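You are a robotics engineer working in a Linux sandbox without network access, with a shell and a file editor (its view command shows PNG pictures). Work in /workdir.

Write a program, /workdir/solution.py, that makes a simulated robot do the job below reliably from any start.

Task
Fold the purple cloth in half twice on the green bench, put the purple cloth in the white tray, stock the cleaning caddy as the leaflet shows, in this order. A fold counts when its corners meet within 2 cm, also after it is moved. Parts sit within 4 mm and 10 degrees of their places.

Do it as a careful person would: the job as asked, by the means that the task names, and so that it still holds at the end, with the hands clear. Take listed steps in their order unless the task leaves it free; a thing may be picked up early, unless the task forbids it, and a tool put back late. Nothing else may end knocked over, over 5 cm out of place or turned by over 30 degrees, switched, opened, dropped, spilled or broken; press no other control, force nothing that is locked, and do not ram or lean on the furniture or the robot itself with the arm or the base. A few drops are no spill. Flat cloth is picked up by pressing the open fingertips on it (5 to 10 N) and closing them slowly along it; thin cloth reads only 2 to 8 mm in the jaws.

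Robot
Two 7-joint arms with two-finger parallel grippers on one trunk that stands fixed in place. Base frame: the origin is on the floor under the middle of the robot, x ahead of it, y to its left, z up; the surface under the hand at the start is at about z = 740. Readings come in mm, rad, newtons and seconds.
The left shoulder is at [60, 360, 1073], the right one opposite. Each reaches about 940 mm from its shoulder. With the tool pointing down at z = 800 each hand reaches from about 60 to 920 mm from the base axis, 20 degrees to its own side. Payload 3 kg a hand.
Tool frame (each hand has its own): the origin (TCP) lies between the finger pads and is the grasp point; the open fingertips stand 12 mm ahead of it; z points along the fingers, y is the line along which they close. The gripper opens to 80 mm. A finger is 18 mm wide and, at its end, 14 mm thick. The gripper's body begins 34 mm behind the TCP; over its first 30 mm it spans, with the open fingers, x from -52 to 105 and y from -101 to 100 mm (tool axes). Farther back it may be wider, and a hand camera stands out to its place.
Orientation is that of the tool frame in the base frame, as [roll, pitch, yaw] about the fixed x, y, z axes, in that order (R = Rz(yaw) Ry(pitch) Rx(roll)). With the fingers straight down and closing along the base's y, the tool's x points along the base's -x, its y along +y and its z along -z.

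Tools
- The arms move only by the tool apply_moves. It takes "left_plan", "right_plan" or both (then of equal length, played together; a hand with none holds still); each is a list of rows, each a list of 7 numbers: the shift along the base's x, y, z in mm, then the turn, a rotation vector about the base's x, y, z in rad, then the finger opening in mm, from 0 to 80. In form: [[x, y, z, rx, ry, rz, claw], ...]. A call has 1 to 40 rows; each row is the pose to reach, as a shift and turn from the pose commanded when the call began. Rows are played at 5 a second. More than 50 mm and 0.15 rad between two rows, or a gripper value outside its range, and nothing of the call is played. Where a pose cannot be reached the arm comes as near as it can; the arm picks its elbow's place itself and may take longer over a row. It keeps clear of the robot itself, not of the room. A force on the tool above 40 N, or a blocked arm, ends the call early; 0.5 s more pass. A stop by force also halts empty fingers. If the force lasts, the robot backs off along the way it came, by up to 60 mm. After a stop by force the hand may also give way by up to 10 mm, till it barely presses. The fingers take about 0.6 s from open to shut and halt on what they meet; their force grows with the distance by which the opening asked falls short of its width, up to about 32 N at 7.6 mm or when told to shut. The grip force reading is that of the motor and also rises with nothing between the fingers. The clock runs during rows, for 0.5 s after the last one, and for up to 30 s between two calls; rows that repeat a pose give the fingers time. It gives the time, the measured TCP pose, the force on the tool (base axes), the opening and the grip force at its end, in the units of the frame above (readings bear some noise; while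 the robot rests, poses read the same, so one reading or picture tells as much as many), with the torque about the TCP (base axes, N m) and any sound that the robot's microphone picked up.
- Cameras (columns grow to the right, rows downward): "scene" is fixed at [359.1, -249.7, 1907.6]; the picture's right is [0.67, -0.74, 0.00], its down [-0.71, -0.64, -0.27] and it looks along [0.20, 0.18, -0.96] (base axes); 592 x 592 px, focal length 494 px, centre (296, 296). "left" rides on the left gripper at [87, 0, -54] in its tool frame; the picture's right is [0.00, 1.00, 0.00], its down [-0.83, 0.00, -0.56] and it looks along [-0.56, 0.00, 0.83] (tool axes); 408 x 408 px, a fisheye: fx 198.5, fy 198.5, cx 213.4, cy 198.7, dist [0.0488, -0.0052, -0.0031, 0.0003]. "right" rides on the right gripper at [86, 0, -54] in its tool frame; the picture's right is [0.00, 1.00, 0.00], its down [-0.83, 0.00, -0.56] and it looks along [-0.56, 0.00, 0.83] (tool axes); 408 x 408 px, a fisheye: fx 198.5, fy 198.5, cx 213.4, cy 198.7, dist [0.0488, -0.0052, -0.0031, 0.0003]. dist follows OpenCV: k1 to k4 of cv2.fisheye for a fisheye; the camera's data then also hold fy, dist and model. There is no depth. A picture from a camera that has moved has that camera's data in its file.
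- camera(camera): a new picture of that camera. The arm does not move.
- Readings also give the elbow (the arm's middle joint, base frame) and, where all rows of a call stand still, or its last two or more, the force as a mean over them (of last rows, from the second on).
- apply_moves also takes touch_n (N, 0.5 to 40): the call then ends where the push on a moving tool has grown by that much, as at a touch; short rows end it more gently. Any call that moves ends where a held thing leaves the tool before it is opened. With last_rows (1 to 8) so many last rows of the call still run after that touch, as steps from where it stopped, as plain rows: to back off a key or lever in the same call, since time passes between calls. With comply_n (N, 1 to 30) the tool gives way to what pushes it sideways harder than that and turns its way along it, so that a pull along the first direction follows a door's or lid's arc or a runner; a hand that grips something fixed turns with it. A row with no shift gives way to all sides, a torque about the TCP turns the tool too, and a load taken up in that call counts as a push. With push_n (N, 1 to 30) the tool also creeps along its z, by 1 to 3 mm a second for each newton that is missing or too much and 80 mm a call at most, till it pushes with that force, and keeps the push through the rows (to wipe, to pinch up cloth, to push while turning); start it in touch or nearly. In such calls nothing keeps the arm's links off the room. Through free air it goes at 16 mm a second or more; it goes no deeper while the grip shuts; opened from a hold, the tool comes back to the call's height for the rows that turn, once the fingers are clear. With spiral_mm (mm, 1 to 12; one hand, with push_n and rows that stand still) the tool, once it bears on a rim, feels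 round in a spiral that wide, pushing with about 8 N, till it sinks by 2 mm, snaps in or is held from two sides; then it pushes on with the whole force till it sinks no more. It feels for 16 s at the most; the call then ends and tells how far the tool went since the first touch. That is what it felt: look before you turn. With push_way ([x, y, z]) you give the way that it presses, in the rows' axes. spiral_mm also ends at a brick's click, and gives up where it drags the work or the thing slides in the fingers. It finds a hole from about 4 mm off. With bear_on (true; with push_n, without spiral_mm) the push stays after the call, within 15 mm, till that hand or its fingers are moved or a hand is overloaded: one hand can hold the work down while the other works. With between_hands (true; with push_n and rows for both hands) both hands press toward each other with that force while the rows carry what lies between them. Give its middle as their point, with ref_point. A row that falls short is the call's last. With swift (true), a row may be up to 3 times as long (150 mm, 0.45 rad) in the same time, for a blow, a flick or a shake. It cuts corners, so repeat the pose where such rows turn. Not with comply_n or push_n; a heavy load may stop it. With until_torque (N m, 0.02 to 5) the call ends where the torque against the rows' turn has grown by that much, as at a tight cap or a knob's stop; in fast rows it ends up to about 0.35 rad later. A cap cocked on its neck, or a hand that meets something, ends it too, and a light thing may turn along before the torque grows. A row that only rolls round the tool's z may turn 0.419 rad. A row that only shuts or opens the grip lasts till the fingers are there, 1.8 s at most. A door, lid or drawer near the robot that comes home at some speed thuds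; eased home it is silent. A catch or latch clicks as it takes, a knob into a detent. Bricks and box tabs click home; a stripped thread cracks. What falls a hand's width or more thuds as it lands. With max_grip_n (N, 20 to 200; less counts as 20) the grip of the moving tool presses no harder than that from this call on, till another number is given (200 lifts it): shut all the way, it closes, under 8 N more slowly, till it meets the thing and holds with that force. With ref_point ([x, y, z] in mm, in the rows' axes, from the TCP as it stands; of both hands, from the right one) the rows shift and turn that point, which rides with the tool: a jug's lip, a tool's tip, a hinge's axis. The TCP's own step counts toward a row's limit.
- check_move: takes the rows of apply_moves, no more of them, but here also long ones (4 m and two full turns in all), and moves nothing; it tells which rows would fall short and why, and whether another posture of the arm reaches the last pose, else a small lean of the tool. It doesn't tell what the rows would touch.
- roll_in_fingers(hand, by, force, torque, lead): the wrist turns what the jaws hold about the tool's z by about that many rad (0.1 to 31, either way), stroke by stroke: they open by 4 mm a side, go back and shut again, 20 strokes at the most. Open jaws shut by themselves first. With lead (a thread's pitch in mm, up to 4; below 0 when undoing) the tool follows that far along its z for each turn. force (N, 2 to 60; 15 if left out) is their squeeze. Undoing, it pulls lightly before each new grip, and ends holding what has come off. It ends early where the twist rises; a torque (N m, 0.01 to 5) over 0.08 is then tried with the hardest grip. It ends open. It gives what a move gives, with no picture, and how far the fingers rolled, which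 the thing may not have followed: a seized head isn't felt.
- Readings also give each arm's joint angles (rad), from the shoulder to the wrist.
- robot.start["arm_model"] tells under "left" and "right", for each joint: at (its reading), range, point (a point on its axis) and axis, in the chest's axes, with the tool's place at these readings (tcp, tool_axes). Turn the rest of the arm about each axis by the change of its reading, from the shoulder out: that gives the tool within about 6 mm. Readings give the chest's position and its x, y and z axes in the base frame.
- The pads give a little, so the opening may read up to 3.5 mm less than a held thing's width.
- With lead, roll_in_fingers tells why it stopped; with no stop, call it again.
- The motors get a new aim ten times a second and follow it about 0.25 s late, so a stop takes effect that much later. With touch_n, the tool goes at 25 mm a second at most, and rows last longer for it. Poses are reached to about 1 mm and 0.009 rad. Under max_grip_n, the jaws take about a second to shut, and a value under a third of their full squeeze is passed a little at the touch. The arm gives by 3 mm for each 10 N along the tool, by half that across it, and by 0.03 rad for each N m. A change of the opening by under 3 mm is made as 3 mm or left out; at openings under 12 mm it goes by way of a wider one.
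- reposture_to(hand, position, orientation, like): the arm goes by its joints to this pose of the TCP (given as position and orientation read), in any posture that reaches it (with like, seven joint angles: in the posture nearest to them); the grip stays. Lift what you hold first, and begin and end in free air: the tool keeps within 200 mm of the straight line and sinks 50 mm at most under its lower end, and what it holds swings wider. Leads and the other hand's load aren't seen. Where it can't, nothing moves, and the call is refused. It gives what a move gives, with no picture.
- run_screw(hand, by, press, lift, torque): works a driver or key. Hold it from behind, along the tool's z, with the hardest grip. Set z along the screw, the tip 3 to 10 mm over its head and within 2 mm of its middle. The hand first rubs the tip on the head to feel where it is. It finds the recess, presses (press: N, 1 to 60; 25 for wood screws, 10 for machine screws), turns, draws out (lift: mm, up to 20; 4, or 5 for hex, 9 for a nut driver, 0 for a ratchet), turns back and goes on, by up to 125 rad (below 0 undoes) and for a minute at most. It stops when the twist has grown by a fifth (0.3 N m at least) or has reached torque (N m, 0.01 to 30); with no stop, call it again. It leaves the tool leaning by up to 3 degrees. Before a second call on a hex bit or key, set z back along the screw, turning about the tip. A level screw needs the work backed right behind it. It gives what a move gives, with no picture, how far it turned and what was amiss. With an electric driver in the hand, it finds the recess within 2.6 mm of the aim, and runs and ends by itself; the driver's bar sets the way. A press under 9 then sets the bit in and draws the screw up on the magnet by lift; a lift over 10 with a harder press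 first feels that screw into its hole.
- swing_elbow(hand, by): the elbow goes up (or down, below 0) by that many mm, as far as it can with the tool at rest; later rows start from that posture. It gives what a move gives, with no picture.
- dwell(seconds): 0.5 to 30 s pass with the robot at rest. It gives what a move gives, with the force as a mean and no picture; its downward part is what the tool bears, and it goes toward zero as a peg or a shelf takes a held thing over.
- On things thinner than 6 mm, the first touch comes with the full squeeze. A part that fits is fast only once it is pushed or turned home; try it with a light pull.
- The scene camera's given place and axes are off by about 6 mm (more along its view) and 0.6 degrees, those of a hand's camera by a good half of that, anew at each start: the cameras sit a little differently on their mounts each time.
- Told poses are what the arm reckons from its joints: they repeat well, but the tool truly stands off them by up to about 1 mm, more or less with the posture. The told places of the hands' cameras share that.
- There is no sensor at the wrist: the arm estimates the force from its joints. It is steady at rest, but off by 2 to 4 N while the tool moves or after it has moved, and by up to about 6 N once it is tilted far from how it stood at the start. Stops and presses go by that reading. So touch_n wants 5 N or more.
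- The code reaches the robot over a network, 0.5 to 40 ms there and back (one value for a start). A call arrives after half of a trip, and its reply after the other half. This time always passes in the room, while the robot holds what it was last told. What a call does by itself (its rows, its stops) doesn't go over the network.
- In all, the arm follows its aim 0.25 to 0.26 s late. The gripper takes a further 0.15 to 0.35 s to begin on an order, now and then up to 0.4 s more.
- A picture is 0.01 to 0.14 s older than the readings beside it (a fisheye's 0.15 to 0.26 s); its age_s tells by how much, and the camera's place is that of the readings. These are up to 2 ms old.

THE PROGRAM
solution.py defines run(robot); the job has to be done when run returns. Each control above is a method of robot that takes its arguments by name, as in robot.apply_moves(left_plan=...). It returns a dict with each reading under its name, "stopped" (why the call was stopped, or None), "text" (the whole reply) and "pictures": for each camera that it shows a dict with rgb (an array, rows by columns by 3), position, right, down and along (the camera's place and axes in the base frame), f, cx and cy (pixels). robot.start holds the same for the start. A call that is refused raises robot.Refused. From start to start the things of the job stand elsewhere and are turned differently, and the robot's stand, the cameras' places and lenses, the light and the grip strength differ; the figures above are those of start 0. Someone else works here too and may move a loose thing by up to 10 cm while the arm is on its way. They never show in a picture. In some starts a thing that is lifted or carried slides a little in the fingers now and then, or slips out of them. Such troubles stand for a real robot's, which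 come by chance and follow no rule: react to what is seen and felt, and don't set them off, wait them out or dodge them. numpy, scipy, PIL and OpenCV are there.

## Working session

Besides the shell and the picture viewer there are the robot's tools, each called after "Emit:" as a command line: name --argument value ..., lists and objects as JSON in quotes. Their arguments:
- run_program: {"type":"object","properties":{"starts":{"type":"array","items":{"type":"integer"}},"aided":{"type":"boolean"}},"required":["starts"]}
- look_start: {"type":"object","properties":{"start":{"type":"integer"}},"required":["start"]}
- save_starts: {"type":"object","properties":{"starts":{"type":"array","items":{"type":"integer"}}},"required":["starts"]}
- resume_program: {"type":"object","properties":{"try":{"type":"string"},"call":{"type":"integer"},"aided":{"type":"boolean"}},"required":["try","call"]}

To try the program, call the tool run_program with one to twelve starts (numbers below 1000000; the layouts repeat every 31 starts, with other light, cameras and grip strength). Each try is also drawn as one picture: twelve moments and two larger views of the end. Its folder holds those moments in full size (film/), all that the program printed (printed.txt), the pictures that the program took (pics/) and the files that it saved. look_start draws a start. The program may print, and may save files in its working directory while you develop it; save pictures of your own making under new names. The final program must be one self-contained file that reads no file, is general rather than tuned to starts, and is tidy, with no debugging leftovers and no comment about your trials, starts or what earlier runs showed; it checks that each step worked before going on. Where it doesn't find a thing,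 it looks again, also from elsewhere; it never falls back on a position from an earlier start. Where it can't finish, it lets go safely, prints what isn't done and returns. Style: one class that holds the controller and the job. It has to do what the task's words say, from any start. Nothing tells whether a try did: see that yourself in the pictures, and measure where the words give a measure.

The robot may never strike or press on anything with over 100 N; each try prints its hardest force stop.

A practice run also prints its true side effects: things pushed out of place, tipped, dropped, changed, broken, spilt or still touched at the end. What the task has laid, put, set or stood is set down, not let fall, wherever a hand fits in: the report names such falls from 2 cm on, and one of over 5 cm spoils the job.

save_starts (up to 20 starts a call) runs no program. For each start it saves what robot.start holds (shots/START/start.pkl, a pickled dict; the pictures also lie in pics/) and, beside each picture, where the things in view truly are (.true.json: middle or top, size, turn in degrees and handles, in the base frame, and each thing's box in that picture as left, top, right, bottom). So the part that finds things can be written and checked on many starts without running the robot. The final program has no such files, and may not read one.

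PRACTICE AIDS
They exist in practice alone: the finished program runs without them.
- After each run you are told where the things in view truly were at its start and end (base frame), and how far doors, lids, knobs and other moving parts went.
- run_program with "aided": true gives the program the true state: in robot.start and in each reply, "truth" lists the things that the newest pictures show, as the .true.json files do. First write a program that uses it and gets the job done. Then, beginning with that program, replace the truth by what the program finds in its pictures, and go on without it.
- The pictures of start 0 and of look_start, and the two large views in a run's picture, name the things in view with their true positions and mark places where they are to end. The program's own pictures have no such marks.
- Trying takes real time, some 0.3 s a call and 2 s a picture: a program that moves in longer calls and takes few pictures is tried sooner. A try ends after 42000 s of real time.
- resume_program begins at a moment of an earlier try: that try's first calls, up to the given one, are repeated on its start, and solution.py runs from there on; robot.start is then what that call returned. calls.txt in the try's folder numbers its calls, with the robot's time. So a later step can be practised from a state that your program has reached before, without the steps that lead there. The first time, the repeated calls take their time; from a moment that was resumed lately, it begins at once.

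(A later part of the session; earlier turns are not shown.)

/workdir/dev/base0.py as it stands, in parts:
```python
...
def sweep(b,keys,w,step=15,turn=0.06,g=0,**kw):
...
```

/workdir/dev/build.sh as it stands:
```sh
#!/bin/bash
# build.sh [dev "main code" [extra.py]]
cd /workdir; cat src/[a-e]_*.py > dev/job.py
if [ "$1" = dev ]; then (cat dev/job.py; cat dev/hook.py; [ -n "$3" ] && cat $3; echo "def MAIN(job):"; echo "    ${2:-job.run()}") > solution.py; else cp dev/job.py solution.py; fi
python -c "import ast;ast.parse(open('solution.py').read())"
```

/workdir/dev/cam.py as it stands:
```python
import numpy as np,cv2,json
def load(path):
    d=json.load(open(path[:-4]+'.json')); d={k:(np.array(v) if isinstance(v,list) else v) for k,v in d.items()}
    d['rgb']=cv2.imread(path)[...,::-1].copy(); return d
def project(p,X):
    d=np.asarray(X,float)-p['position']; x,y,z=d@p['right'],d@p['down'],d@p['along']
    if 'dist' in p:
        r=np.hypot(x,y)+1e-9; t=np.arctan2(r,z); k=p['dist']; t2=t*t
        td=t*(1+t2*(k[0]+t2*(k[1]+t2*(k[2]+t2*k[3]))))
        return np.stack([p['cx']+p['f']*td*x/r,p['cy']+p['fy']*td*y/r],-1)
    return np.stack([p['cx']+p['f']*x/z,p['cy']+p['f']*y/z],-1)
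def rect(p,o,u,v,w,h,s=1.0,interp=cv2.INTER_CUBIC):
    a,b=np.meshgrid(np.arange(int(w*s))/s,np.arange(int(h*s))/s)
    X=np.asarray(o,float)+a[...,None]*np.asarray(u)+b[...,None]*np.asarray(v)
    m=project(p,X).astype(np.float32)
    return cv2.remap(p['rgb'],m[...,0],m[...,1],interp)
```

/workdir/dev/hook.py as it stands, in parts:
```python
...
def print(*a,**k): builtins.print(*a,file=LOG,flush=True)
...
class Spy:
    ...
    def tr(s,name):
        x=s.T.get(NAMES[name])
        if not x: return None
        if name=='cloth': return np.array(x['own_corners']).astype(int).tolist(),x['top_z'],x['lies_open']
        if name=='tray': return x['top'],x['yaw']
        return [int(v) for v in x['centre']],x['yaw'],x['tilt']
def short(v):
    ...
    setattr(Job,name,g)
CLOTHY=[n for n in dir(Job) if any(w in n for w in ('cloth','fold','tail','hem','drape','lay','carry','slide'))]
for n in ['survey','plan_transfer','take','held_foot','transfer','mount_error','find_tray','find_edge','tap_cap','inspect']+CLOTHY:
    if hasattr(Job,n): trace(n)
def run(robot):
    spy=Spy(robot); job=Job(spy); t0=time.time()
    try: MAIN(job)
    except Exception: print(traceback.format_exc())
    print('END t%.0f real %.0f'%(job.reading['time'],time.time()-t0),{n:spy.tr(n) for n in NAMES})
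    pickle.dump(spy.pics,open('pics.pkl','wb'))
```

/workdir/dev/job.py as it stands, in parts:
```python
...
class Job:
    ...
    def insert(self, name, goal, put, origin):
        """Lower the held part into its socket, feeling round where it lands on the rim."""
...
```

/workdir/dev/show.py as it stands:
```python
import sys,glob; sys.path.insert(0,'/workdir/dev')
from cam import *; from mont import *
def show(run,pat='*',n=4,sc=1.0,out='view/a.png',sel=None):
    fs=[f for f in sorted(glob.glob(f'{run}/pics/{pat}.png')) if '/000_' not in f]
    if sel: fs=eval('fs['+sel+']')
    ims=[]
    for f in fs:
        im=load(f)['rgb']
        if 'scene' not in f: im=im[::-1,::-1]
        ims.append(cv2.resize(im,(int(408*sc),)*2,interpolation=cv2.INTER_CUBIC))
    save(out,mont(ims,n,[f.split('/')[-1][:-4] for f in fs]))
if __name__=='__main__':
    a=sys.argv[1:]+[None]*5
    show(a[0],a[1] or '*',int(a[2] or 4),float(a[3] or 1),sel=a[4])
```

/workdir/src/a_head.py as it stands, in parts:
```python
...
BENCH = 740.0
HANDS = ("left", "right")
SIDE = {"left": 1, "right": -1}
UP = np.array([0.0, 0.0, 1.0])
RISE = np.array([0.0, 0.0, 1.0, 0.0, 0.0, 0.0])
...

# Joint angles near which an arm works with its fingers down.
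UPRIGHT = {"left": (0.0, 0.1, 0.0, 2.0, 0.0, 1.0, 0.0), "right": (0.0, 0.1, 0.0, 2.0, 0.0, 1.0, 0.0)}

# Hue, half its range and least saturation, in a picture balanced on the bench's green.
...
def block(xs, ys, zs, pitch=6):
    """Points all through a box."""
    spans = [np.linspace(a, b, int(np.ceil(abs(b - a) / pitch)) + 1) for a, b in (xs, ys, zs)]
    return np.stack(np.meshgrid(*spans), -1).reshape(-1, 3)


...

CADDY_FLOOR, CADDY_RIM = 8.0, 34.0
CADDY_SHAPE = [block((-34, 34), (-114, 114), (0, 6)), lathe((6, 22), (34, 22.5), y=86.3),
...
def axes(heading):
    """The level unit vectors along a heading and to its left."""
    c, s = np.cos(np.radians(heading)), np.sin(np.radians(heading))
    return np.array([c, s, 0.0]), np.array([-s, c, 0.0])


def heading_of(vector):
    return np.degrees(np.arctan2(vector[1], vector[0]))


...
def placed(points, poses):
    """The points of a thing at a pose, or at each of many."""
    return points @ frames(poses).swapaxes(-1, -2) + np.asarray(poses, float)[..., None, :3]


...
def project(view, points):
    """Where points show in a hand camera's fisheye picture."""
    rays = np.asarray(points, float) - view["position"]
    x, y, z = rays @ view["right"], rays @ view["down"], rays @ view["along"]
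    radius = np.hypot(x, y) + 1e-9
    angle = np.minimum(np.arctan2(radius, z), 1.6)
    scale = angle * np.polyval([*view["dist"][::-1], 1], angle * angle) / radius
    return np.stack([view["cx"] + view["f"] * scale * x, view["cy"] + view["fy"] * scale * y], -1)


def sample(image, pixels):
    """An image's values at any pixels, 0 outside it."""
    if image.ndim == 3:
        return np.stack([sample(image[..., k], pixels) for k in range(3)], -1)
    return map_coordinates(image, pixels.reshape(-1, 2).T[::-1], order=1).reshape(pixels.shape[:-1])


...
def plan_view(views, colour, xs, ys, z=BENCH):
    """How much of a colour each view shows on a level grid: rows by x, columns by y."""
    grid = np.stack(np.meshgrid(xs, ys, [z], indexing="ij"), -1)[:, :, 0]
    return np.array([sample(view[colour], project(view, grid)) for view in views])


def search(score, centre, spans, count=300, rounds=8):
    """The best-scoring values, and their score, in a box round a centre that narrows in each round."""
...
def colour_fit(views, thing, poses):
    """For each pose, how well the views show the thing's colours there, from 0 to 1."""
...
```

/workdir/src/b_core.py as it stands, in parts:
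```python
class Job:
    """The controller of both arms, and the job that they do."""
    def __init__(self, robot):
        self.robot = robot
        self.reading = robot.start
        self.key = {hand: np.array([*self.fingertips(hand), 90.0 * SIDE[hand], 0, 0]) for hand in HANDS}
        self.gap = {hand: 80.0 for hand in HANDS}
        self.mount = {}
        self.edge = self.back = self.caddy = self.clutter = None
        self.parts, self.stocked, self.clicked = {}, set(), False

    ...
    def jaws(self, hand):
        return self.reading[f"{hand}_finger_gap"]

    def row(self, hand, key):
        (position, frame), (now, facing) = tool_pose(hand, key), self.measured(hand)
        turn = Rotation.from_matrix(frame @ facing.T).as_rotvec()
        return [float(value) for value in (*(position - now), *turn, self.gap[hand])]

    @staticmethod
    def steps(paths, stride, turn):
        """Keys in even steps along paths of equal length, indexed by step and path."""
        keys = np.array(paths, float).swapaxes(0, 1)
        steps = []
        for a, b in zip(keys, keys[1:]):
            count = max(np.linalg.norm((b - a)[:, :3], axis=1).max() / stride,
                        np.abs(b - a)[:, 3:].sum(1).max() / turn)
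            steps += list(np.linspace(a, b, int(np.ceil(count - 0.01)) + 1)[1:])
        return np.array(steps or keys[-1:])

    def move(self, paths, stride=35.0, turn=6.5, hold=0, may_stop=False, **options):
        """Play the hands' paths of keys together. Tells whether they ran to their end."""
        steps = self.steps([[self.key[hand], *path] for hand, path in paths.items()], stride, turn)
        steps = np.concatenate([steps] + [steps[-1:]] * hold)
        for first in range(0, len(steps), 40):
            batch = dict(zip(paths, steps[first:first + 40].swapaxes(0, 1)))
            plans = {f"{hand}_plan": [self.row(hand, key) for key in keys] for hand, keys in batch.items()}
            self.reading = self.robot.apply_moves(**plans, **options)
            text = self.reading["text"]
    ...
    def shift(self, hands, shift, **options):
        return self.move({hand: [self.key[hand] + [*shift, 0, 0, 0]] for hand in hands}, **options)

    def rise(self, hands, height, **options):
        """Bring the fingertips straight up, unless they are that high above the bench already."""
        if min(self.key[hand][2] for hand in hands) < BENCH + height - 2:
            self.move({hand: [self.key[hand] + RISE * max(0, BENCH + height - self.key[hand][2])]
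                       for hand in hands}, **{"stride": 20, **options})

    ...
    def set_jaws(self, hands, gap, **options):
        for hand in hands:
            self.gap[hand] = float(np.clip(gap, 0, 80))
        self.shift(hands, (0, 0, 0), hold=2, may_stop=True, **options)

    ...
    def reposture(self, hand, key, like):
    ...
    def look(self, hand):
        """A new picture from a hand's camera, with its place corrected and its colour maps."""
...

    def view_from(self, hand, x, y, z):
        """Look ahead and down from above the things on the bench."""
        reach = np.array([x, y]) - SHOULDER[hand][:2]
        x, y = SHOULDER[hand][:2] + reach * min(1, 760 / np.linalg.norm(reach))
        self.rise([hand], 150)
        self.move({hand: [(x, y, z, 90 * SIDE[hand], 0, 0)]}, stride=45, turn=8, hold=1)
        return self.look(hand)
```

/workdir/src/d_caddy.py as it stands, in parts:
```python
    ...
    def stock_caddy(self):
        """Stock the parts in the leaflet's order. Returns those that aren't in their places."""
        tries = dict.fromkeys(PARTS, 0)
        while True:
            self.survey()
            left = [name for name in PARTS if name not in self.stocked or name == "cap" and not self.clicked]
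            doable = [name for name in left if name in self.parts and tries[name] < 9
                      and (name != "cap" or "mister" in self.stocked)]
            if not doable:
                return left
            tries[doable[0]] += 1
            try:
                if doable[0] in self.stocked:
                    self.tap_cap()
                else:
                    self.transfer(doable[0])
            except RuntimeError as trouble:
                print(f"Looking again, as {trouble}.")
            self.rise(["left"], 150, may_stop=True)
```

View /workdir/view/a.png

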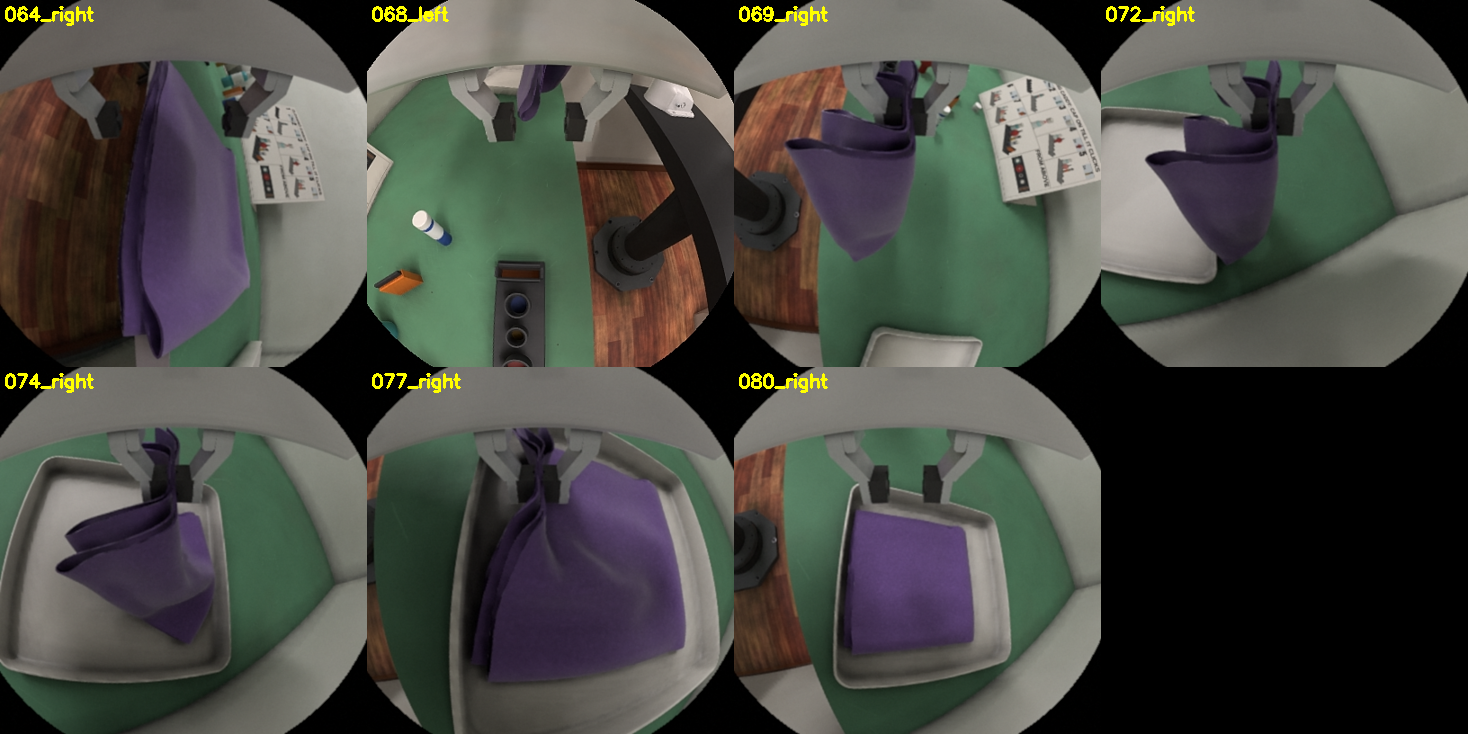

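```bash
cd /workdir; python - <<'E'
s=open('src/a_head.py').read()
s=s.replace('''# Joint angles near which an arm works with its fingers down.
UPRIGHT = {"left": (0.0, 0.1, 0.0, 2.0, 0.0, 1.0, 0.0), "right": (0.0, 0.1, 0.0, 2.0, 0.0, 1.0, 0.0)}
''','''# The cloth's side; how far its hem juts over the bench's edge to be gripped, and how far from its corners.
CLOTH, OVERHANG, INSET = 356.0, 24.0, 23.0

# Joint angles near which an arm looks down, and near which it can pitch its fingers to a hem.
UPRIGHT = {"left": (0.0, 0.1, 0.0, 2.0, 0.0, 1.0, 0.0), "right": (0.4, 0.1, 0.0, 2.2, 0.0, 1.0, 0.4)}
AT_HEM = {"left": (-0.6, 0.95, 1.4, 2.2, -1.15, 0.9, -0.2), "right": (0.6, 0.1, 0.0, 2.5, -0.4, 0.8, -0.7)}
''')
s=s.replace('''CADDY_FLOOR, CADDY_RIM = 8.0, 34.0''','''def square(half, z):
    """Points along the sides of a level square, without its corners."""
    return np.array([(*point, z) for a in np.linspace(-0.8, 0.8, 7) * half for b in (-half, half)
                     for point in ((a, b), (b, a))])


TRAY = dict(shape=[block((-125, 125), (-125, 125), (0, 30), 25)], turned=False,
            spots=[("white", square(112, 28)), ("green", square(140, 28))])

CADDY_FLOOR, CADDY_RIM = 8.0, 34.0''')
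s=s.rstrip('\n')+'''


def hem_fit(views, hem):
    """The end of a cloth that lies flat, near a guess: x and y of its middle, heading into the cloth, width."""
    outline = np.array([(0, a, 1, 0) for a in np.linspace(-0.48, 0.48, 16)]
                       + [(b, a, 0, -2 * a) for a in (-0.5, 0.5) for b in np.linspace(4, 60, 8)])
    margins = np.array([1, 2.5, 5, 9, 15])[:, None, None, None]

    def score(hems):
        along, across = [np.array(vectors)[:, None] for vectors in zip(*map(axes, hems[:, 2]))]
        middles = np.column_stack([hems[:, :2], np.full(len(hems), BENCH + 1)])[:, None]
        points = middles + outline[:, :1] * along + outline[:, 1:2] * hems[:, 3, None, None] * across
        inward = margins * (outline[:, 2:3] * along + outline[:, 3:] * across)
        return sum(sign * sample(view["purple"], project(view, points + sign * inward)).mean((0, 2))
                   for view in views for sign in (1, -1))

    return search(score, hem, (25, 25, 7, 14), 200, 10)


'''
open('src/a_head.py','w').write(s)
s=open('src/b_core.py').read()
s=s.replace("self.edge = self.back = self.caddy = self.clutter = None","self.edge = self.back = self.tray = self.caddy = self.clutter = None")
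s=s.replace('''    def rise(self''','''    def sweep(self, bars, span, **options):
        """Move both hands as the ends of a level bar: x, y, z, heading, both pitches and both leans."""
        bars = [bars[0], *self.steps([bars], 20, 8)[:, 0]]
        return self.move({hand: [(*(bar[:3] + side * span / 2 * axes(bar[3])[1]), bar[3], bar[4 + i], bar[6 + i])
                                 for bar in bars] for i, (hand, side) in enumerate(SIDE.items())}, **options)

    def rise(self''')
open('src/b_core.py','w').write(s)
E
cat > src/c_cloth.py <<'E'
    # Finding the cloth and the tray

    def find_edge(self, view):
        """The x of the bench's front edge, where its green begins."""
        xs, ys = np.arange(300, 600, 0.5), view["position"][1] + np.arange(-350, 350, 5)
        green = plan_view([view], "green", xs, ys)[0]
        return xs[np.argmax((green[8:] - green[:-8]).sum(1)) + 4]

    def find_tray(self, views):
        poses = [(x, y, BENCH, heading, 0, 0) for x in np.arange(self.edge + 110, self.edge + 480, 12)
                 for y in range(-700, 100, 12) for heading in range(-45, 45, 9)]
        rough = poses[np.argmax(colour_fit(views, TRAY, poses))]
        pose, fit = search(lambda trials: colour_fit(views, TRAY, trials), rough, (12, 12, 0, 8, 0, 0))
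        return pose if fit > 0.35 else None

    def find_cloth(self, view):
        """The cloth's near hem and its length from there, or None if it doesn't lie as a rectangle."""
        xs, ys = np.arange(self.edge - 60, self.edge + 600, 2), np.arange(-750, 450, 2)
        purple = cv2.morphologyEx((plan_view([view], "purple", xs, ys)[0] > 0.5).astype(np.uint8),
                                  cv2.MORPH_OPEN, np.ones((9, 9)))
        patch = max(cv2.findContours(purple, cv2.RETR_EXTERNAL, cv2.CHAIN_APPROX_SIMPLE)[0],
                    key=cv2.contourArea, default=None)
        if patch is None or cv2.contourArea(patch) < 0.85 * np.prod(cv2.minAreaRect(patch)[1]):
            return None
        corners = cv2.boxPoints(cv2.minAreaRect(patch))[:, ::-1] * 2 + [xs[0], ys[0]]
        middles = (corners + np.roll(corners, 1, 0)) / 2
        near = int(np.argmin(middles[:, 0]))
        heading, width = heading_of(middles[near - 2] - middles[near]), np.linalg.norm(corners[near] - corners[near - 1])
        hem = hem_fit([view], (*middles[near], heading, width))[0]
        far = hem_fit([view], (*middles[near - 2], heading + 180, width))[0]
        return hem, np.linalg.norm(far[:2] - hem[:2])

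    def see_cloth(self, y):
        """Find the bench's edge, the tray and the cloth, from more places as long as one is missing."""
        self.set_jaws(HANDS, 80)
        self.rise(HANDS, 150)
        self.move({"left": [(480, 330, 1000, 90, 0, 0)]}, stride=45, turn=8)
        for x, side, z in ((600, 0, 1040), (700, -120, 1080), (560, 120, 1080)):
            view = self.view_from("right", x, max(y + side, -330), z)
            self.edge = self.edge or self.find_edge(view)
            self.tray, cloth = self.find_tray([view]), self.find_cloth(view)
            if self.tray is not None and cloth:
                return cloth
        raise RuntimeError("the tray can't be found" if cloth else "the cloth doesn't lie flat")

    # Folding the cloth

    def slide(self, hem, goal):
        """Press the right fingertips on the cloth and bring its hem to a place and heading."""
        start, end = [np.array([*(np.append(place[:2], BENCH + 8) + 60 * axes(place[2])[0]), place[2] - 90, 0, 0])
                      for place in (hem, goal)]
        self.move({"right": [start + RISE * 40]})
        self.move({"right": [start]}, stride=16)
        self.move({"right": [start]}, hold=9, push_n=6)
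        end[2] = self.key["right"][2]
        self.move({"right": [end]}, stride=7, turn=1.5, hold=1, push_n=6)
        self.shift(["right"], UP * 30, stride=10)

    def bring_to_edge(self, hem):
        """Slide the cloth till its hem juts squarely over the bench's edge. Returns that hem."""
        y = hem[1] + (hem[3] / 2 * axes(hem[2])[0])[1]
        for _ in range(5):
            view = self.view_from("right", hem[0] + 90, hem[1], BENCH + 70 + hem[3] / 4, rise=0)
            hem, fit = hem_fit([view], hem)
            if fit < 0.4:
                raise RuntimeError("the cloth isn't where it was")
            self.edge = self.find_edge(view)
            goal = np.array([self.edge - OVERHANG, y, 0, hem[3]])
            if abs(hem[0] - goal[0]) + abs(np.radians(hem[2])) * hem[3] / 2 < 4.5:
                return hem
            self.slide(hem, goal)
            hem = goal
        raise RuntimeError("the cloth doesn't slide to the bench's edge")

    def hem_path(self, y, heading, span):
        """Places and pitches that bring the open fingers round the jutting hem, clear of the bench."""
        x = self.edge - 7 - span / 2 * abs(np.sin(np.radians(heading)))
        return [(x + 25, y, BENCH + 160, heading, 0), (x - 5, y, BENCH + 90, heading, 30),
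                (x - 17, y, BENCH + 50, heading, 60), (x - 17, y, BENCH + 5, heading, 60),
                (x, y, BENCH + 2, heading, 60)]

    def grip_hem(self, hem, leans):
        """Take the jutting hem by its faces, near both corners, and lift the cloth till it hangs free."""
        span = hem[3] - 2 * INSET
        path = [(*place, place[-1], *np.multiply(leans, 1 + (place[-1] < 60) / 3))
                for place in self.hem_path(hem[1], hem[2], span)]
        for i, hand in reversed(list(enumerate(HANDS))):
            key = (*(path[0][:3] + SIDE[hand] * span / 2 * axes(hem[2])[1]), hem[2], 0, path[0][6 + i])
            self.reposture(hand, key, AT_HEM[hand] if leans[i] else UPRIGHT[hand])
            self.gap[hand] = 58
        self.sweep(path, span, hold=1)
        self.set_jaws(HANDS, 0)
        if min(map(self.jaws, HANDS)) < 0.8:
            self.set_jaws(HANDS, 58)
            self.sweep(path[::-1], span)
            raise RuntimeError("the fingers missed the cloth")
        depth = np.mean([self.key[hand][0] for hand in HANDS]) - hem[0]
        lift = [(self.edge + x, hem[1], BENCH + z, 0, pitch, pitch, *leans)
                for x, z, pitch in ((-7, 60, 52), (0, 170, 30), (30, 310, 5), (50, CLOTH + 12, 0))]
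        self.sweep([path[-1], *lift], span)
        return np.array(lift[-1]), span, depth

    def fold(self, hem):
        """Lift the cloth by its hem, lay its other end down and bring the hem over onto that."""
        flat = hem[3] > 0.75 * CLOTH
        if flat:
            reach = placed(TRAY["shape"][0], self.tray)[:, 1].max() + CLOTH / 2 + 15
            tail = np.array([self.edge + CLOTH / 2 - 12, max(reach, -10), -90, hem[3]])
            heading, leans, pitches = 90, (0, 15), np.array([(-30, 0), (-30, -15), (-20, -8)])
        else:
            tail = np.array([self.edge + 38, hem[1], 0, hem[3]])
            heading, leans, pitches = 0, (-13, 15), np.array([(0, 0), (3, 3), (18, 18)])
        hang, span, depth = self.grip_hem(hem, leans)
        turn = heading - tail[2]

        def bar(along, height, pitch):
            return (*(np.append(tail[:2], BENCH + height) + along * axes(tail[2])[0]), tail[2] + turn, *pitch, *leans)

        def look_at_tail():
            if min(map(self.jaws, HANDS)) < 0.8:
                raise RuntimeError("the cloth left the fingers")
            seen, fit = hem_fit([self.look(hand) for hand in HANDS], tail)
            return seen if fit > 0.3 else tail

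        path = [hang, bar(-15, CLOTH + 12, pitches[0]), bar(0, CLOTH - 6 - depth, pitches[0]),
                bar(50, 270, pitches[0]), bar(185, 150, pitches[1])]
        self.sweep(path, span, hold=2)
        tail = look_at_tail()
        path = [path[-1], bar(115, 103, pitches[1]), bar(60, 52, pitches[2])]
        self.sweep(path, span, stride=12, hold=1)
        tail = look_at_tail()
        height = 10 if flat else 14
        self.sweep([path[-1], bar(depth + 6, height + 6, pitches[2]), bar(depth, height, pitches[2])], span, stride=10)
        self.gap = dict.fromkeys(HANDS, 30.0)
        self.shift(HANDS, UP * 5, hold=3)
        self.shift(HANDS, UP * 70, stride=15)
        return tail

    def carry(self, hem):
        """Take the folded cloth by its hem and draw it over the tray's floor till it lies there."""
        offset = hem[3] / 2 - 65
        path = [(*place, 15 + 10 * (place[-1] < 60)) for place in self.hem_path(hem[1] + offset, 0, 0)]
        self.reposture("right", path[0], AT_HEM["right"])
        self.gap["right"] = 64
        self.move({"right": path}, stride=20, hold=1)
        self.set_jaws(["right"], 0)
        if self.jaws("right") < 3:
            self.set_jaws(["right"], 64)
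            self.move({"right": path[::-1]}, stride=20)
            raise RuntimeError("the fingers missed the cloth")
        y = path[0][1]
        self.move({"right": [(self.edge + x, y, BENCH + z, 0, pitch, lean)
                             for x, z, pitch, lean in ((-2, 60, 55, 15), (28, 160, 30, 20), (68, 250, 20, 15))]}, stride=15)
        along, across = axes(self.tray[3])
        path = [(*(self.tray[:3] + a * along + (offset - b) * across + z * UP), self.tray[3], 20, 15)
                for a, b, z in ((145, 30, 250), (145, 30, 182), (90, 22, 177), (20, 13, 120), (-40, 6, 60),
                                (-60, 0, 35), (-68, 0, 17))]
        self.move({"right": path[:2]}, stride=25)
        self.move({"right": path[2:]}, stride=10)
        self.gap["right"] = 20
        self.shift(["right"], UP * 3, hold=3)
        self.shift(["right"], UP * 100, stride=15)

    def put_cloth_away(self):
        """Fold the cloth twice and lay it in the tray, each step by how the cloth is seen to lie."""
        y = -150
        for _ in range(8):
            hem, length = self.see_cloth(y)
            middle = np.append(hem[:2], BENCH) + length / 2 * axes(hem[2])[0]
            y = middle[1]
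            if np.linalg.norm(middle - self.tray[:3]) < 100:
                return
            try:
                hem = self.bring_to_edge(hem)
                self.fold(hem) if length > 0.75 * CLOTH else self.carry(hem)
            except RuntimeError as trouble:
                print(f"Looking again, as {trouble}.")

E
python - <<'E'
s=open('/workdir/src/b_core.py').read()
s=s.replace('''    def view_from(self, hand, x, y, z):''','''    def view_from(self, hand, x, y, z, rise=150):''').replace("self.rise([hand], 150)\n        self.move({hand: [(x","self.rise([hand], rise)\n        self.move({hand: [(x")
open('/workdir/src/b_core.py','w').write(s)
s=open('/workdir/dev/hook.py').read()
s=s.replace("CLOTHY=[n for n in dir(Job) if any(w in n for w in ('cloth','fold','tail','hem','drape','lay','carry','slide'))]","CLOTHY=['see_cloth','slide','bring_to_edge','grip_hem','fold','carry']")
s=s.replace("if name=='cloth': return np.array(x['own_corners']).astype(int).tolist(),x['top_z'],x['lies_open']","""if name=='cloth':
            c=np.array(x['own_corners']); D=np.linalg.norm(c[:,None]-c,axis=2)
            return str(c.astype(int).tolist()).replace(', ',' '),x['top_z'],x['lies_open'],*(['GAP %.0f'%D.max()] if D.max()<100 else ['gap %.0f %.0f'%(D[0,3],D[1,2])] if D[0,3]<100 else [])""")
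s=s.replace("def run(robot):\n    spy=Spy","""_hem_fit=hem_fit
def hem_fit(views,hem):
    r=_hem_fit(views,hem)
    if len(views)>1: print('   tail',np.array(hem),'->',r[0],round(r[1],2))
    return r
_rep=Job.reposture
def rep(self,hand,key,like):
    _rep(self,hand,key,like); print('   repost',hand,np.array(key),[round(q,2) for q in self.reading[hand+'_joint angles']])
Job.reposture=rep
def run(robot):
    spy=Spy""")
open('/workdir/dev/hook.py','w').write(s)
E
bash dev/build.sh dev "job.put_cloth_away()"
```

```text
(no output)
```

Emit:
run_program --starts '[0,20,26]' --aided true

```text
start 0: the program ran to its end; ended at 156 s after 128 calls; force stops 0; side effects: sc cloth on the floor; picture: runs/041_start0/film.png
truly, at the start (base frame, mm): purple cloth middle [683.0, -84.0, 741.0], its own corners [[472.0, 55.0, 741.0], [542.0, -293.0, 741.0], [891.0, -219.0, 741.0], [823.0, 120.0, 741.0]], 100% lying open; green bench top [797.0, 283.0, 740.0], turned -90.0 degrees; tray top [625.0, -454.0, 744.0], turned -109.0 degrees; teal mister middle [757.0, 320.0, 794.0], turned -142.0 degrees; red dust blower middle [660.0, 394.0, 799.0], turned 12.0 degrees; yellow lens brush middle [721.0, 376.0, 792.0], turned -72.0 degrees; blue swab tube middle [675.0, 146.0, 781.0], turned 41.0 degrees; orange squeegee middle [726.0, 232.0, 771.0], turned -53.0 degrees; white mister cap middle [857.0, 288.0, 753.0], turned 81.0 degrees; cleaning caddy middle [547.0, 288.0, 757.0], turned -90.0 degrees; brass thumb nut middle [599.0, 538.0, 753.0], turned -90.0 degrees; brass thumb nut middle [547.0, 578.0, 753.0], turned -90.0 degrees
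truly, at the end (base frame, mm): purple cloth middle [447.0, -87.0, 14.0], its own corners [[454.0, 135.0, 1.0], [478.0, -187.0, 1.0], [452.0, -310.0, 1.0], [514.0, 13.0, 1.0]], 24% lying open; green bench top [797.0, 283.0, 740.0], turned -90.0 degrees; tray top [625.0, -454.0, 744.0], turned -109.0 degrees; teal mister middle [757.0, 320.0, 794.0], turned -142.0 degrees; red dust blower middle [660.0, 394.0, 799.0], turned 12.0 degrees; yellow lens brush middle [721.0, 376.0, 792.0], turned -72.0 degrees; blue swab tube middle [675.0, 146.0, 781.0], turned 41.0 degrees; orange squeegee middle [726.0, 232.0, 771.0], turned -53.0 degrees; white mister cap middle [857.0, 288.0, 753.0], turned 81.0 degrees; cleaning caddy middle [547.0, 288.0, 757.0], turned -90.0 degrees; brass thumb nut middle [599.0, 538.0, 753.0], turned -90.0 degrees; brass thumb nut middle [547.0, 578.0, 753.0], turned -90.0 degrees; brass thumb nut middle [599.0, 618.0, 753.0], turned -90.0 degrees; clamp rest middle [652.0, 598.0, 746.0], turned -90.0 degrees; brass thumb nut middle [547.0, 658.0, 753.0], turned -90.0 degrees; clear press plate middle [707.0, 598.0, 770.0], turned -90.0 degrees

start 20: the program ran to its end; ended at 140 s after 115 calls; force stops 0; side effects: sc cloth on the floor; picture: runs/041_start20/film.png
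truly, at the start (base frame, mm): purple cloth middle [675.0, 50.0, 741.0], its own corners [[480.0, 211.0, 741.0], [512.0, -142.0, 741.0], [867.0, -106.0, 741.0], [836.0, 238.0, 741.0]], 100% lying open; green bench top [797.0, 383.0, 740.0], turned -90.0 degrees; tray top [663.0, -347.0, 744.0], turned -87.0 degrees; teal mister middle [670.0, 481.0, 794.0], turned 55.0 degrees; red dust blower middle [767.0, 355.0, 799.0], turned 166.0 degrees; yellow lens brush middle [749.0, 420.0, 792.0], turned -100.0 degrees; blue swab tube middle [757.0, 459.0, 781.0], turned -94.0 degrees; orange squeegee middle [678.0, 305.0, 771.0], turned -31.0 degrees; white mister cap middle [866.0, 294.0, 753.0], turned 105.0 degrees; cleaning caddy middle [547.0, 388.0, 757.0], turned -90.0 degrees; brass thumb nut middle [599.0, 638.0, 753.0], turned -90.0 degrees; white tray middle [663.0, -347.0, 755.0], turned -87.0 degrees; brass thumb nut middle [547.0, 678.0, 753.0], turned -90.0 degrees; brass thumb nut middle [599.0, 718.0, 753.0], turned -90.0 degrees
truly, at the end (base frame, mm): purple cloth middle [444.0, 41.0, 11.0], its own corners [[453.0, 252.0, 1.0], [487.0, -67.0, 1.0], [500.0, -168.0, 1.0], [476.0, 177.0, 1.0]], 29% lying open; green bench top [797.0, 383.0, 740.0], turned -90.0 degrees; tray top [663.0, -347.0, 744.0], turned -87.0 degrees; teal mister middle [670.0, 481.0, 794.0], turned 55.0 degrees; red dust blower middle [767.0, 355.0, 799.0], turned 166.0 degrees; yellow lens brush middle [749.0, 420.0, 792.0], turned -100.0 degrees; blue swab tube middle [757.0, 459.0, 781.0], turned -94.0 degrees; orange squeegee middle [678.0, 305.0, 771.0], turned -31.0 degrees; white mister cap middle [866.0, 294.0, 753.0], turned 105.0 degrees; cleaning caddy middle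 [547.0, 388.0, 757.0], turned -90.0 degrees; brass thumb nut middle [599.0, 638.0, 753.0], turned -90.0 degrees; brass thumb nut middle [547.0, 678.0, 753.0], turned -90.0 degrees

start 26: the program ran to its end; ended at 158 s after 122 calls; force stops 0; side effects: sc cloth on the floor; picture: runs/041_start26/film.png
truly, at the start (base frame, mm): purple cloth middle [676.0, -153.0, 741.0], its own corners [[463.0, -16.0, 741.0], [537.0, -364.0, 741.0], [886.0, -285.0, 741.0], [813.0, 53.0, 741.0]], 100% lying open; green bench top [797.0, 233.0, 740.0], turned -90.0 degrees; tray top [606.0, -501.0, 744.0], turned -95.0 degrees; teal mister middle [834.0, 162.0, 794.0], turned 148.0 degrees; red dust blower middle [832.0, 327.0, 799.0], turned 109.0 degrees; yellow lens brush middle [755.0, 203.0, 792.0], turned -116.0 degrees; blue swab tube middle [680.0, 191.0, 781.0], turned -157.0 degrees; orange squeegee middle [694.0, 127.0, 771.0], turned -53.0 degrees; white mister cap middle [762.0, 110.0, 753.0], turned -123.0 degrees; cleaning caddy middle [547.0, 238.0, 757.0], turned -90.0 degrees; brass thumb nut middle [599.0, 488.0, 753.0], turned -90.0 degrees; brass thumb nut middle [547.0, 528.0, 753.0], turned -90.0 degrees
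truly, at the end (base frame, mm): purple cloth middle [449.0, -159.0, 15.0], its own corners [[436.0, -37.0, 1.0], [470.0, -352.0, 1.0], [494.0, -293.0, 2.0], [467.0, 41.0, 1.0]], 22% lying open; green bench top [797.0, 233.0, 740.0], turned -90.0 degrees; tray top [606.0, -501.0, 744.0], turned -95.0 degrees; teal mister middle [834.0, 162.0, 794.0], turned 148.0 degrees; red dust blower middle [832.0, 327.0, 799.0], turned 109.0 degrees; yellow lens brush middle [755.0, 203.0, 792.0], turned -116.0 degrees; blue swab tube middle [680.0, 191.0, 781.0], turned -157.0 degrees; orange squeegee middle [694.0, 127.0, 771.0], turned -53.0 degrees; white mister cap middle [762.0, 110.0, 753.0], turned -123.0 degrees; cleaning caddy middle [547.0, 238.0, 757.0], turned -90.0 degrees; brass thumb nut middle [599.0, 488.0, 753.0], turned -90.0 degrees; brass thumb nut middle [547.0, 528.0, 753.0], turned -90.0 degrees; brass thumb nut middle [599.0, 568.0, 753.0], turned -90.0 degrees; brass thumb nut middle [547.0, 608.0, 753.0], turned -90.0 degrees; clamp rest middle [652.0, 548.0, 746.0], turned -90.0 degrees; clear press plate middle [707.0, 548.0, 770.0], turned -90.0 degrees
```

```bash
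cd /workdir; cut -c1-230 runs/041_start0/log.txt | head -50; python dev/show.py runs/041_start0 '*' 5 0.7 0:10
```

```text
#4 t3 mount_error  [ 2.  -1.7 -1.2]
#4 t3 find_edge  449.5
#4 t3 find_tray  [ 624.5 -448.8  740.   -17.6    0.     0. ] | true ([625.0, -454.0, 744.0], -109.0)
#4 t3 see_cloth  [[ 509.1 -118.9   11.5  352.8] 350.57] | true ('[[472 55 741] [542 -293 741] [891 -219 741] [823 120 741]]', 750.0, 1.0) jaws 80.0 80.0
#6 t5 find_edge  449.0
#11 t15 slide  None | true ('[[425 92 731] [429 -263 728] [781 -257 741] [780 90 741]]', 749.0, 0.99) jaws 80.0 80.0
#13 t16 find_edge  448.5
#18 t23 slide  None | true ('[[425 93 725] [430 -263 723] [778 -258 741] [777 89 741]]', 748.0, 0.98) jaws 80.0 80.0
#20 t24 find_edge  448.5
#25 t31 slide  None | true ('[[431 95 715] [433 -261 713] [770 -259 741] [774 88 741]]', 748.0, 0.95) jaws 80.0 80.0
#27 t32 find_edge  448.5
#32 t40 slide  None | true ('[[432 94 700] [435 -261 701] [759 -259 741] [761 90 741]]', 745.0, 0.91) jaws 80.0 80.0
#34 t41 find_edge  448.0
#39 t48 slide  None | true ('[[435 94 690] [437 -261 689] [747 -260 741] [749 88 741]]', 747.0, 0.89) jaws 80.0 80.0
Looking again, as the cloth doesn't slide to the bench's edge.
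#44 t54 find_tray  [ 624.  -444.7  740.   -16.6    0.     0. ] | true ([625.0, -454.0, 744.0], -109.0)
#44 t54 see_cloth  [[441.9 -83.2  -0.  354.2] 304.47] | true ('[[435 94 691] [437 -261 689] [747 -260 741] [749 88 741]]', 747.0, 0.89) jaws 80.0 80.0
#46 t55 find_edge  448.5
#51 t63 slide  None | true ('[[437 95 678] [439 -260 674] [731 -263 741] [737 85 741]]', 746.0, 0.85) jaws 80.0 80.0
#53 t64 find_edge  448.0
#58 t71 slide  None | true ('[[441 95 666] [442 -259 660] [717 -265 741] [727 83 741]]', 746.0, 0.8) jaws 80.0 80.0
#60 t72 find_edge  448.5
#65 t80 slide  None | true ('[[441 97 651] [443 -258 646] [703 -263 741] [711 86 741]]', 746.0, 0.76) jaws 80.0 80.0
#67 t81 find_edge  448.5
#72 t88 slide  None | true ('[[445 97 635] [441 -258 630] [688 -263 741] [696 85 741]]', 746.0, 0.71) jaws 80.0 80.0
#74 t90 find_edge  448.5
#79 t97 slide  None | true ('[[443 96 620] [443 -257 614] [672 -263 741] [680 86 741]]', 746.0, 0.67) jaws 80.0 80.0
Looking again, as the cloth doesn't slide to the bench's edge.
#84 t103 find_tray  [ 622.3 -446.2  740.   -15.2    0.     0. ] | true ([625.0, -454.0, 744.0], -109.0)
#84 t103 see_cloth  [[443.1 -83.8  -0.2 351.5] 229.83] | true ('[[442 96 620] [443 -257 614] [672 -263 741] [680 86 741]]', 746.0, 0.67) jaws 80.0 80.0
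#86 t104 find_edge  448.5
#91 t112 slide  None | true ('[[446 92 591] [446 -264 591] [651 -264 741] [654 86 741]]', 745.0, 0.61) jaws 80.0 80.0
#93 t113 find_edge  448.5
#98 t121 slide  None | true ('[[445 95 576] [443 -259 573] [631 -261 741] [638 88 741]]', 746.0, 0.54) jaws 80.0 80.0
#100 t122 find_edge  448.5
#105 t129 slide  None | true ('[[442 94 560] [442 -259 557] [615 -263 741] [621 86 741]]', 747.0, 0.51) jaws 80.0 80.0
#107 t131 find_edge  448.5
#112 t138 slide  None | true ('[[449 95 531] [441 -254 525] [583 -265 741] [594 87 741]]', 747.0, 0.44) jaws 80.0 80.0
#114 t139 find_edge  448.5
#119 t147 slide  None | true ('[[454 135 1] [478 -187 1] [453 -309 1] [506 11 5]]', 45.0, 0.24) jaws 80.0 80.0
Looking again, as the cloth doesn't slide to the bench's edge.
#124 t152 find_tray  [ 625.7 -445.4  740.   -16.3    0.     0. ] | true ([625.0, -454.0, 744.0], -109.0)
#126 t154 find_tray  [ 627.8 -453.6  740.   -12.5    0.     0. ] | true ([625.0, -454.0, 744.0], -109.0)
#128 t156 find_tray  [ 625.1 -444.   740.   -21.2    0.     0. ] | true ([625.0, -454.0, 744.0], -109.0)
Traceback (most recent call last):
  File "solution.py", line 1069, in run
    try: MAIN(job)
         ~~~~^^^^^
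  File "solution.py", line 1074, in MAIN
    job.put_cloth_away()
```

View /workdir/view/a.png

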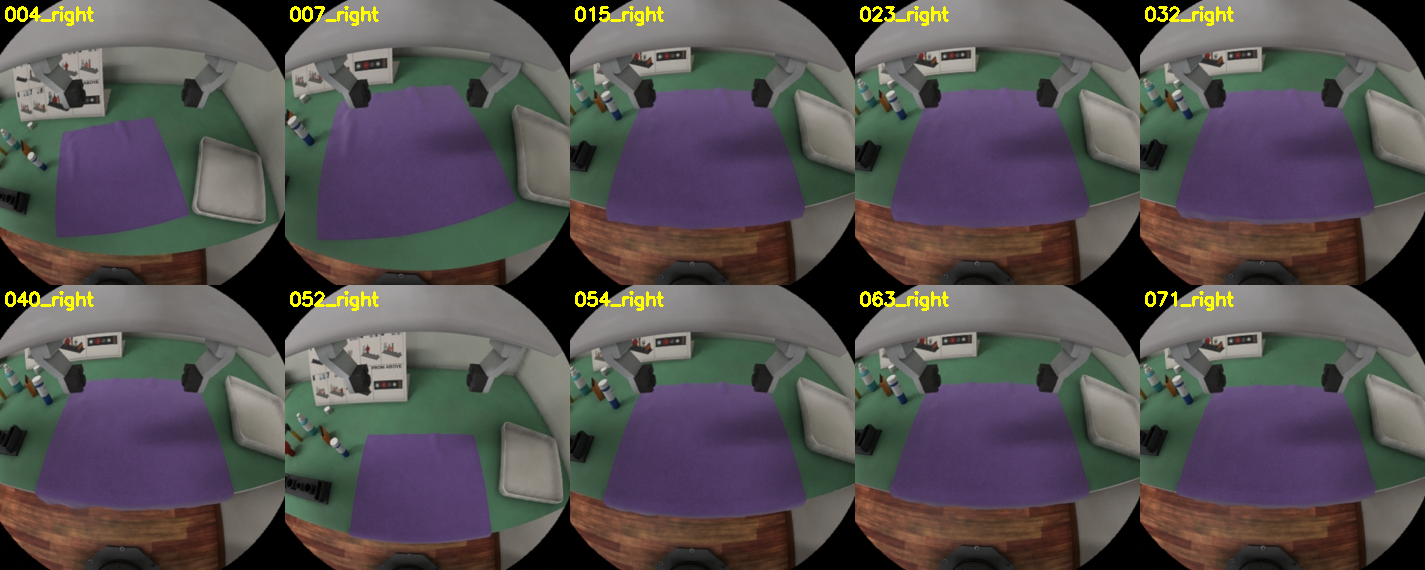

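```bash
cd /workdir; cat > dev/off.py <<'E'
import sys,pickle,time; sys.path.insert(0,'/workdir/dev')
from job import *; import job as J; from truth import *
np.set_printoptions(precision=1,suppress=True,linewidth=190)
class R:
    Refused=KeyError
    def __init__(s,st): s.start=st
    def camera(s,camera): return {'pictures':{camera:s.pic}}
    def check_move(s,**k): return {'text':'every row is in reach'}
def load(run):
    P=pickle.load(open(f'/workdir/runs/{run}/pics.pkl','rb')); r=R(start(0)); j=Job(r); j.edge=452.
    def view(i):
        p=P[i]; r.pic=p['pic']; j.reading=p['read']; v=j.look(p['cam']); v['rgb']=p['pic']['rgb']; return v
    for h in HANDS:
        for i,p in enumerate(P):
            if p['cam']==h: view(i); break
    return j,P,view
E
cat > /tmp/q.py <<'E'
import sys; sys.path.insert(0,'/workdir/dev')
from off import *
for s in (0,20,26):
    j,P,view=load(f'041_start{s}')
    c=np.array(P[0]['truth']['purple cloth']['own_corners']); print('true hem',(c[0]+c[1])/2, 'far',(c[2]+c[3])/2,j.mount)
    for i in (0,1):
        v=view(i); hem,L=j.find_cloth(v) or (None,0); print(v['position'],j.find_edge(v),hem,L,hem_fit([v],(*((c[0]+c[1])/2)[:2],10,356)))
        xs=np.arange(444,459,1.); ys=v['position'][1]+np.arange(-100,100,5)
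        print(plan_view([v],'green',xs,ys)[0].mean(1)*100); im=plan_view([v],'image',xs,ys)[0].mean(1); print(im[:,1]-im[:,0])
E
python /tmp/q.py
```

```text
true hem [ 507. -119.  741.] far [857.  -49.5 741. ] {'right': array([ 2. , -1.7, -1.2])}
[ 512.2 -152.2 1106.9] 449.5 [ 509.1 -118.9   11.5  352.8] 350.5404448399536 (array([ 509. , -118.9,   11.5,  352.8]), np.float32(0.93922067))
[  0.    0.    0.    0.    0.9  23.   66.4  94.9 100.  100.  100.  100.  100.  100.  100. ]
[-25.1 -20.6 -13.9  -4.8   5.5  15.7  24.6  31.2  35.5  38.   39.2  39.7  39.8  39.9  39.8]
[ 510.8 -119.6  965.1] 449.0 [ 508.2 -118.1   11.5  354. ] 351.19117501607684 (array([ 508.1, -118.2,   11.5,  352.6]), np.float32(0.9539282))
[  0.    0.    0.    0.   14.9  77.6  99.9 100.  100.  100.  100.  100.  100.  100.  100. ]
[-30.5 -27.8 -19.6  -5.4  11.3  25.1  33.6  37.5  38.7  39.   39.   39.   38.9  38.9  38.8]
true hem [496.   34.5 741. ] far [851.5  66.  741. ] {'right': array([-3.3,  0.6,  0.6])}
[ 517.5 -149.8 1105.5] 449.0 [498.4  31.3   4.9 350.6] 350.36652413595573 (array([498.4,  31.3,   4.9, 350.6]), np.float32(0.9291816))
[  0.    0.    0.    2.5  15.6  53.   89.9  99.6 100.  100.  100.  100.  100.  100.  100. ]
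[-24.8 -17.9  -8.7   2.1  13.1  22.5  29.9  34.5  37.2  38.5  39.   39.2  39.3  39.4  39.4]
[505.4  33.  962.2] 448.0 [497.   34.3   5.2 353.2] 350.28631477642875 (array([497. ,  34.3,   5.2, 353.1]), np.float32(0.97069335))
[  0.    0.    0.    0.   18.5  82.7  99.9 100.  100.  100.  100.  100.  100.  100.  100. ]
[-39.8 -34.6 -22.8  -4.9  13.8  27.3  34.   36.1  36.4  36.3  36.2  36.2  36.1  36.1  36. ]
true hem [ 500. -190.  741.] far [ 849.5 -116.   741. ] {'right': array([ 1. , -0.5, -0.8])}
[ 512.8 -150.4 1106.7] 448.5 [ 500.7 -189.9   11.4  353.2] 350.70839654872515 (array([ 500.7, -189.9,   11.4,  351.9]), np.float32(0.9374516))
[  0.    0.    0.6  14.6  53.2  85.4  98.1 100.  100.  100.  100.  100.  100.  100.  100. ]
[-16.   -7.6   2.7  13.3  22.8  30.1  35.1  38.   39.5  40.1  40.3  40.3  40.4  40.4  40.4]
[ 502.7 -190.6  965.2] 446.5 [ 500.4 -190.2   11.5  354.3] 348.8421733152009 (array([ 500.4, -190.2,   11.5,  354.1]), np.float32(0.9696577))
[  0.    0.    3.6  34.3  84.3  98.5 100.  100.  100.  100.  100.  100.  100.  100.  100. ]
[-25.5 -14.2   1.6  17.9  30.2  36.9  39.6  40.3  40.6  40.6  40.6  40.6  40.6  40.7  40.7]
```

```bash
cd /workdir; python - <<'E'
s=open('src/c_cloth.py').read()
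a=s.index('    def bring_to_edge'); b=s.index('    def hem_path')
s=s[:a]+'''    def bring_to_edge(self, hem):
        """Slide the cloth till its hem juts over the bench's edge. As it droops there, it is squared up before."""
        y = hem[1] + (hem[3] / 2 * axes(hem[2])[0])[1]
        for _ in range(5):
            view = self.view_from("right", hem[0] + 90, hem[1], BENCH + 70 + hem[3] / 4, rise=0)
            hem, fit = hem_fit([view], hem)
            if fit < 0.4:
                raise RuntimeError("the cloth isn't where it was")
            self.edge = self.find_edge(view)
            ready = abs(hem[2]) < 3 and 3 + abs(np.radians(hem[2])) * hem[3] / 2 < hem[0] - self.edge < 60
            goal = np.array([self.edge + (-OVERHANG if ready else 18), y, 0, hem[3]])
            self.slide(hem, goal)
            if ready:
                return goal
            hem = goal
        raise RuntimeError("the cloth doesn't slide to the bench's edge")

'''+s[b:]
a=s.index('    def hem_path'); b=s.index('    def fold(')
s=s[:a]+'''    def hem_path(self, y, leans):
        """Bars that bring the open fingers round the jutting hem, clear of the bench."""
        return [(self.edge + x, y, BENCH + z, 0, pitch, pitch, *np.multiply(leans, 1 + (pitch < 60) / 3))
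                for x, z, pitch in ((20, 160, 0), (-9, 90, 30), (-21, 50, 60), (-21, 5, 60), (-4, 2, 60))]

    def grip_hem(self, hem, leans):
        """Take the jutting hem by its faces, near both corners, and lift the cloth till it hangs free."""
        span = hem[3] - 2 * INSET
        over = self.hem_path(hem[1], leans)[0]
        for (hand, key), lean in reversed(list(zip(self.ends(over, span).items(), leans))):
            self.reposture(hand, key, AT_HEM[hand] if lean else UPRIGHT[hand])
        seen, fit = hem_fit([self.look(hand) for hand in HANDS], hem)
        if fit < 0.5 or np.abs(seen - hem)[:2].max() > 15:
            raise RuntimeError("the cloth isn't where it was")
        path = self.hem_path(seen[1], leans)
        self.gap = dict.fromkeys(HANDS, 58.0)
        self.sweep(path, span, hold=1)
        self.set_jaws(HANDS, 0)
        if min(map(self.jaws, HANDS)) < 0.8:
            self.set_jaws(HANDS, 58)
            self.sweep(path[::-1], span)
            raise RuntimeError("the fingers missed the cloth")
        depth = np.mean([self.key[hand][0] for hand in HANDS]) - hem[0]
        lift = [(self.edge + x, seen[1], BENCH + z, 0, pitch, pitch, *leans)
                for x, z, pitch in ((-4, 60, 52), (3, 170, 30), (33, 310, 5), (53, CLOTH + 12, 0))]
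        self.sweep([path[-1], *lift], span)
        return np.array(lift[-1]), span, depth

'''+s[b:]
s=s.replace('''        path = [(*place, 15 + 10 * (place[-1] < 60)) for place in self.hem_path(hem[1] + offset, 0, 0)]''','''        path = [self.ends(bar, 0)["right"] for bar in self.hem_path(hem[1] + offset, (0, 15))]''')
s=s.replace("self.edge + CLOTH / 2 - 12","self.edge + CLOTH / 2 - 9").replace("self.edge + 38","self.edge + 40")
s=s.replace("((-2, 60, 55, 15), (28, 160, 30, 20), (68, 250, 20, 15))","((1, 60, 55, 15), (31, 160, 30, 20), (71, 250, 20, 15))")
open('src/c_cloth.py','w').write(s)
s=open('src/b_core.py').read()
a=s.index('    def sweep'); b=s.index('    def rise')
s=s[:a]+'''    @staticmethod
    def ends(bar, span):
        """The hands' keys at the ends of a level bar: x, y, z, heading, both pitches and both leans."""
        return {hand: (*(bar[:3] + SIDE[hand] * span / 2 * axes(bar[3])[1]), bar[3], bar[4 + i], bar[6 + i])
                for i, hand in enumerate(HANDS)}

    def sweep(self, bars, span, **options):
        """Move both hands as one, from bar to bar."""
        keys = [self.ends(bar, span) for bar in (bars[0], *self.steps([bars], options.get("stride", 20), 8)[:, 0])]
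        return self.move({hand: [pair[hand] for pair in keys] for hand in HANDS}, **options)

'''+s[b:]
open('src/b_core.py','w').write(s)
s=open('src/a_head.py').read()
s=s.replace("356.0, 24.0, 23.0","356.0, 20.0, 22.0")
open('src/a_head.py','w').write(s)
E
bash dev/build.sh dev "job.put_cloth_away()"
```

```text
(no output)
```

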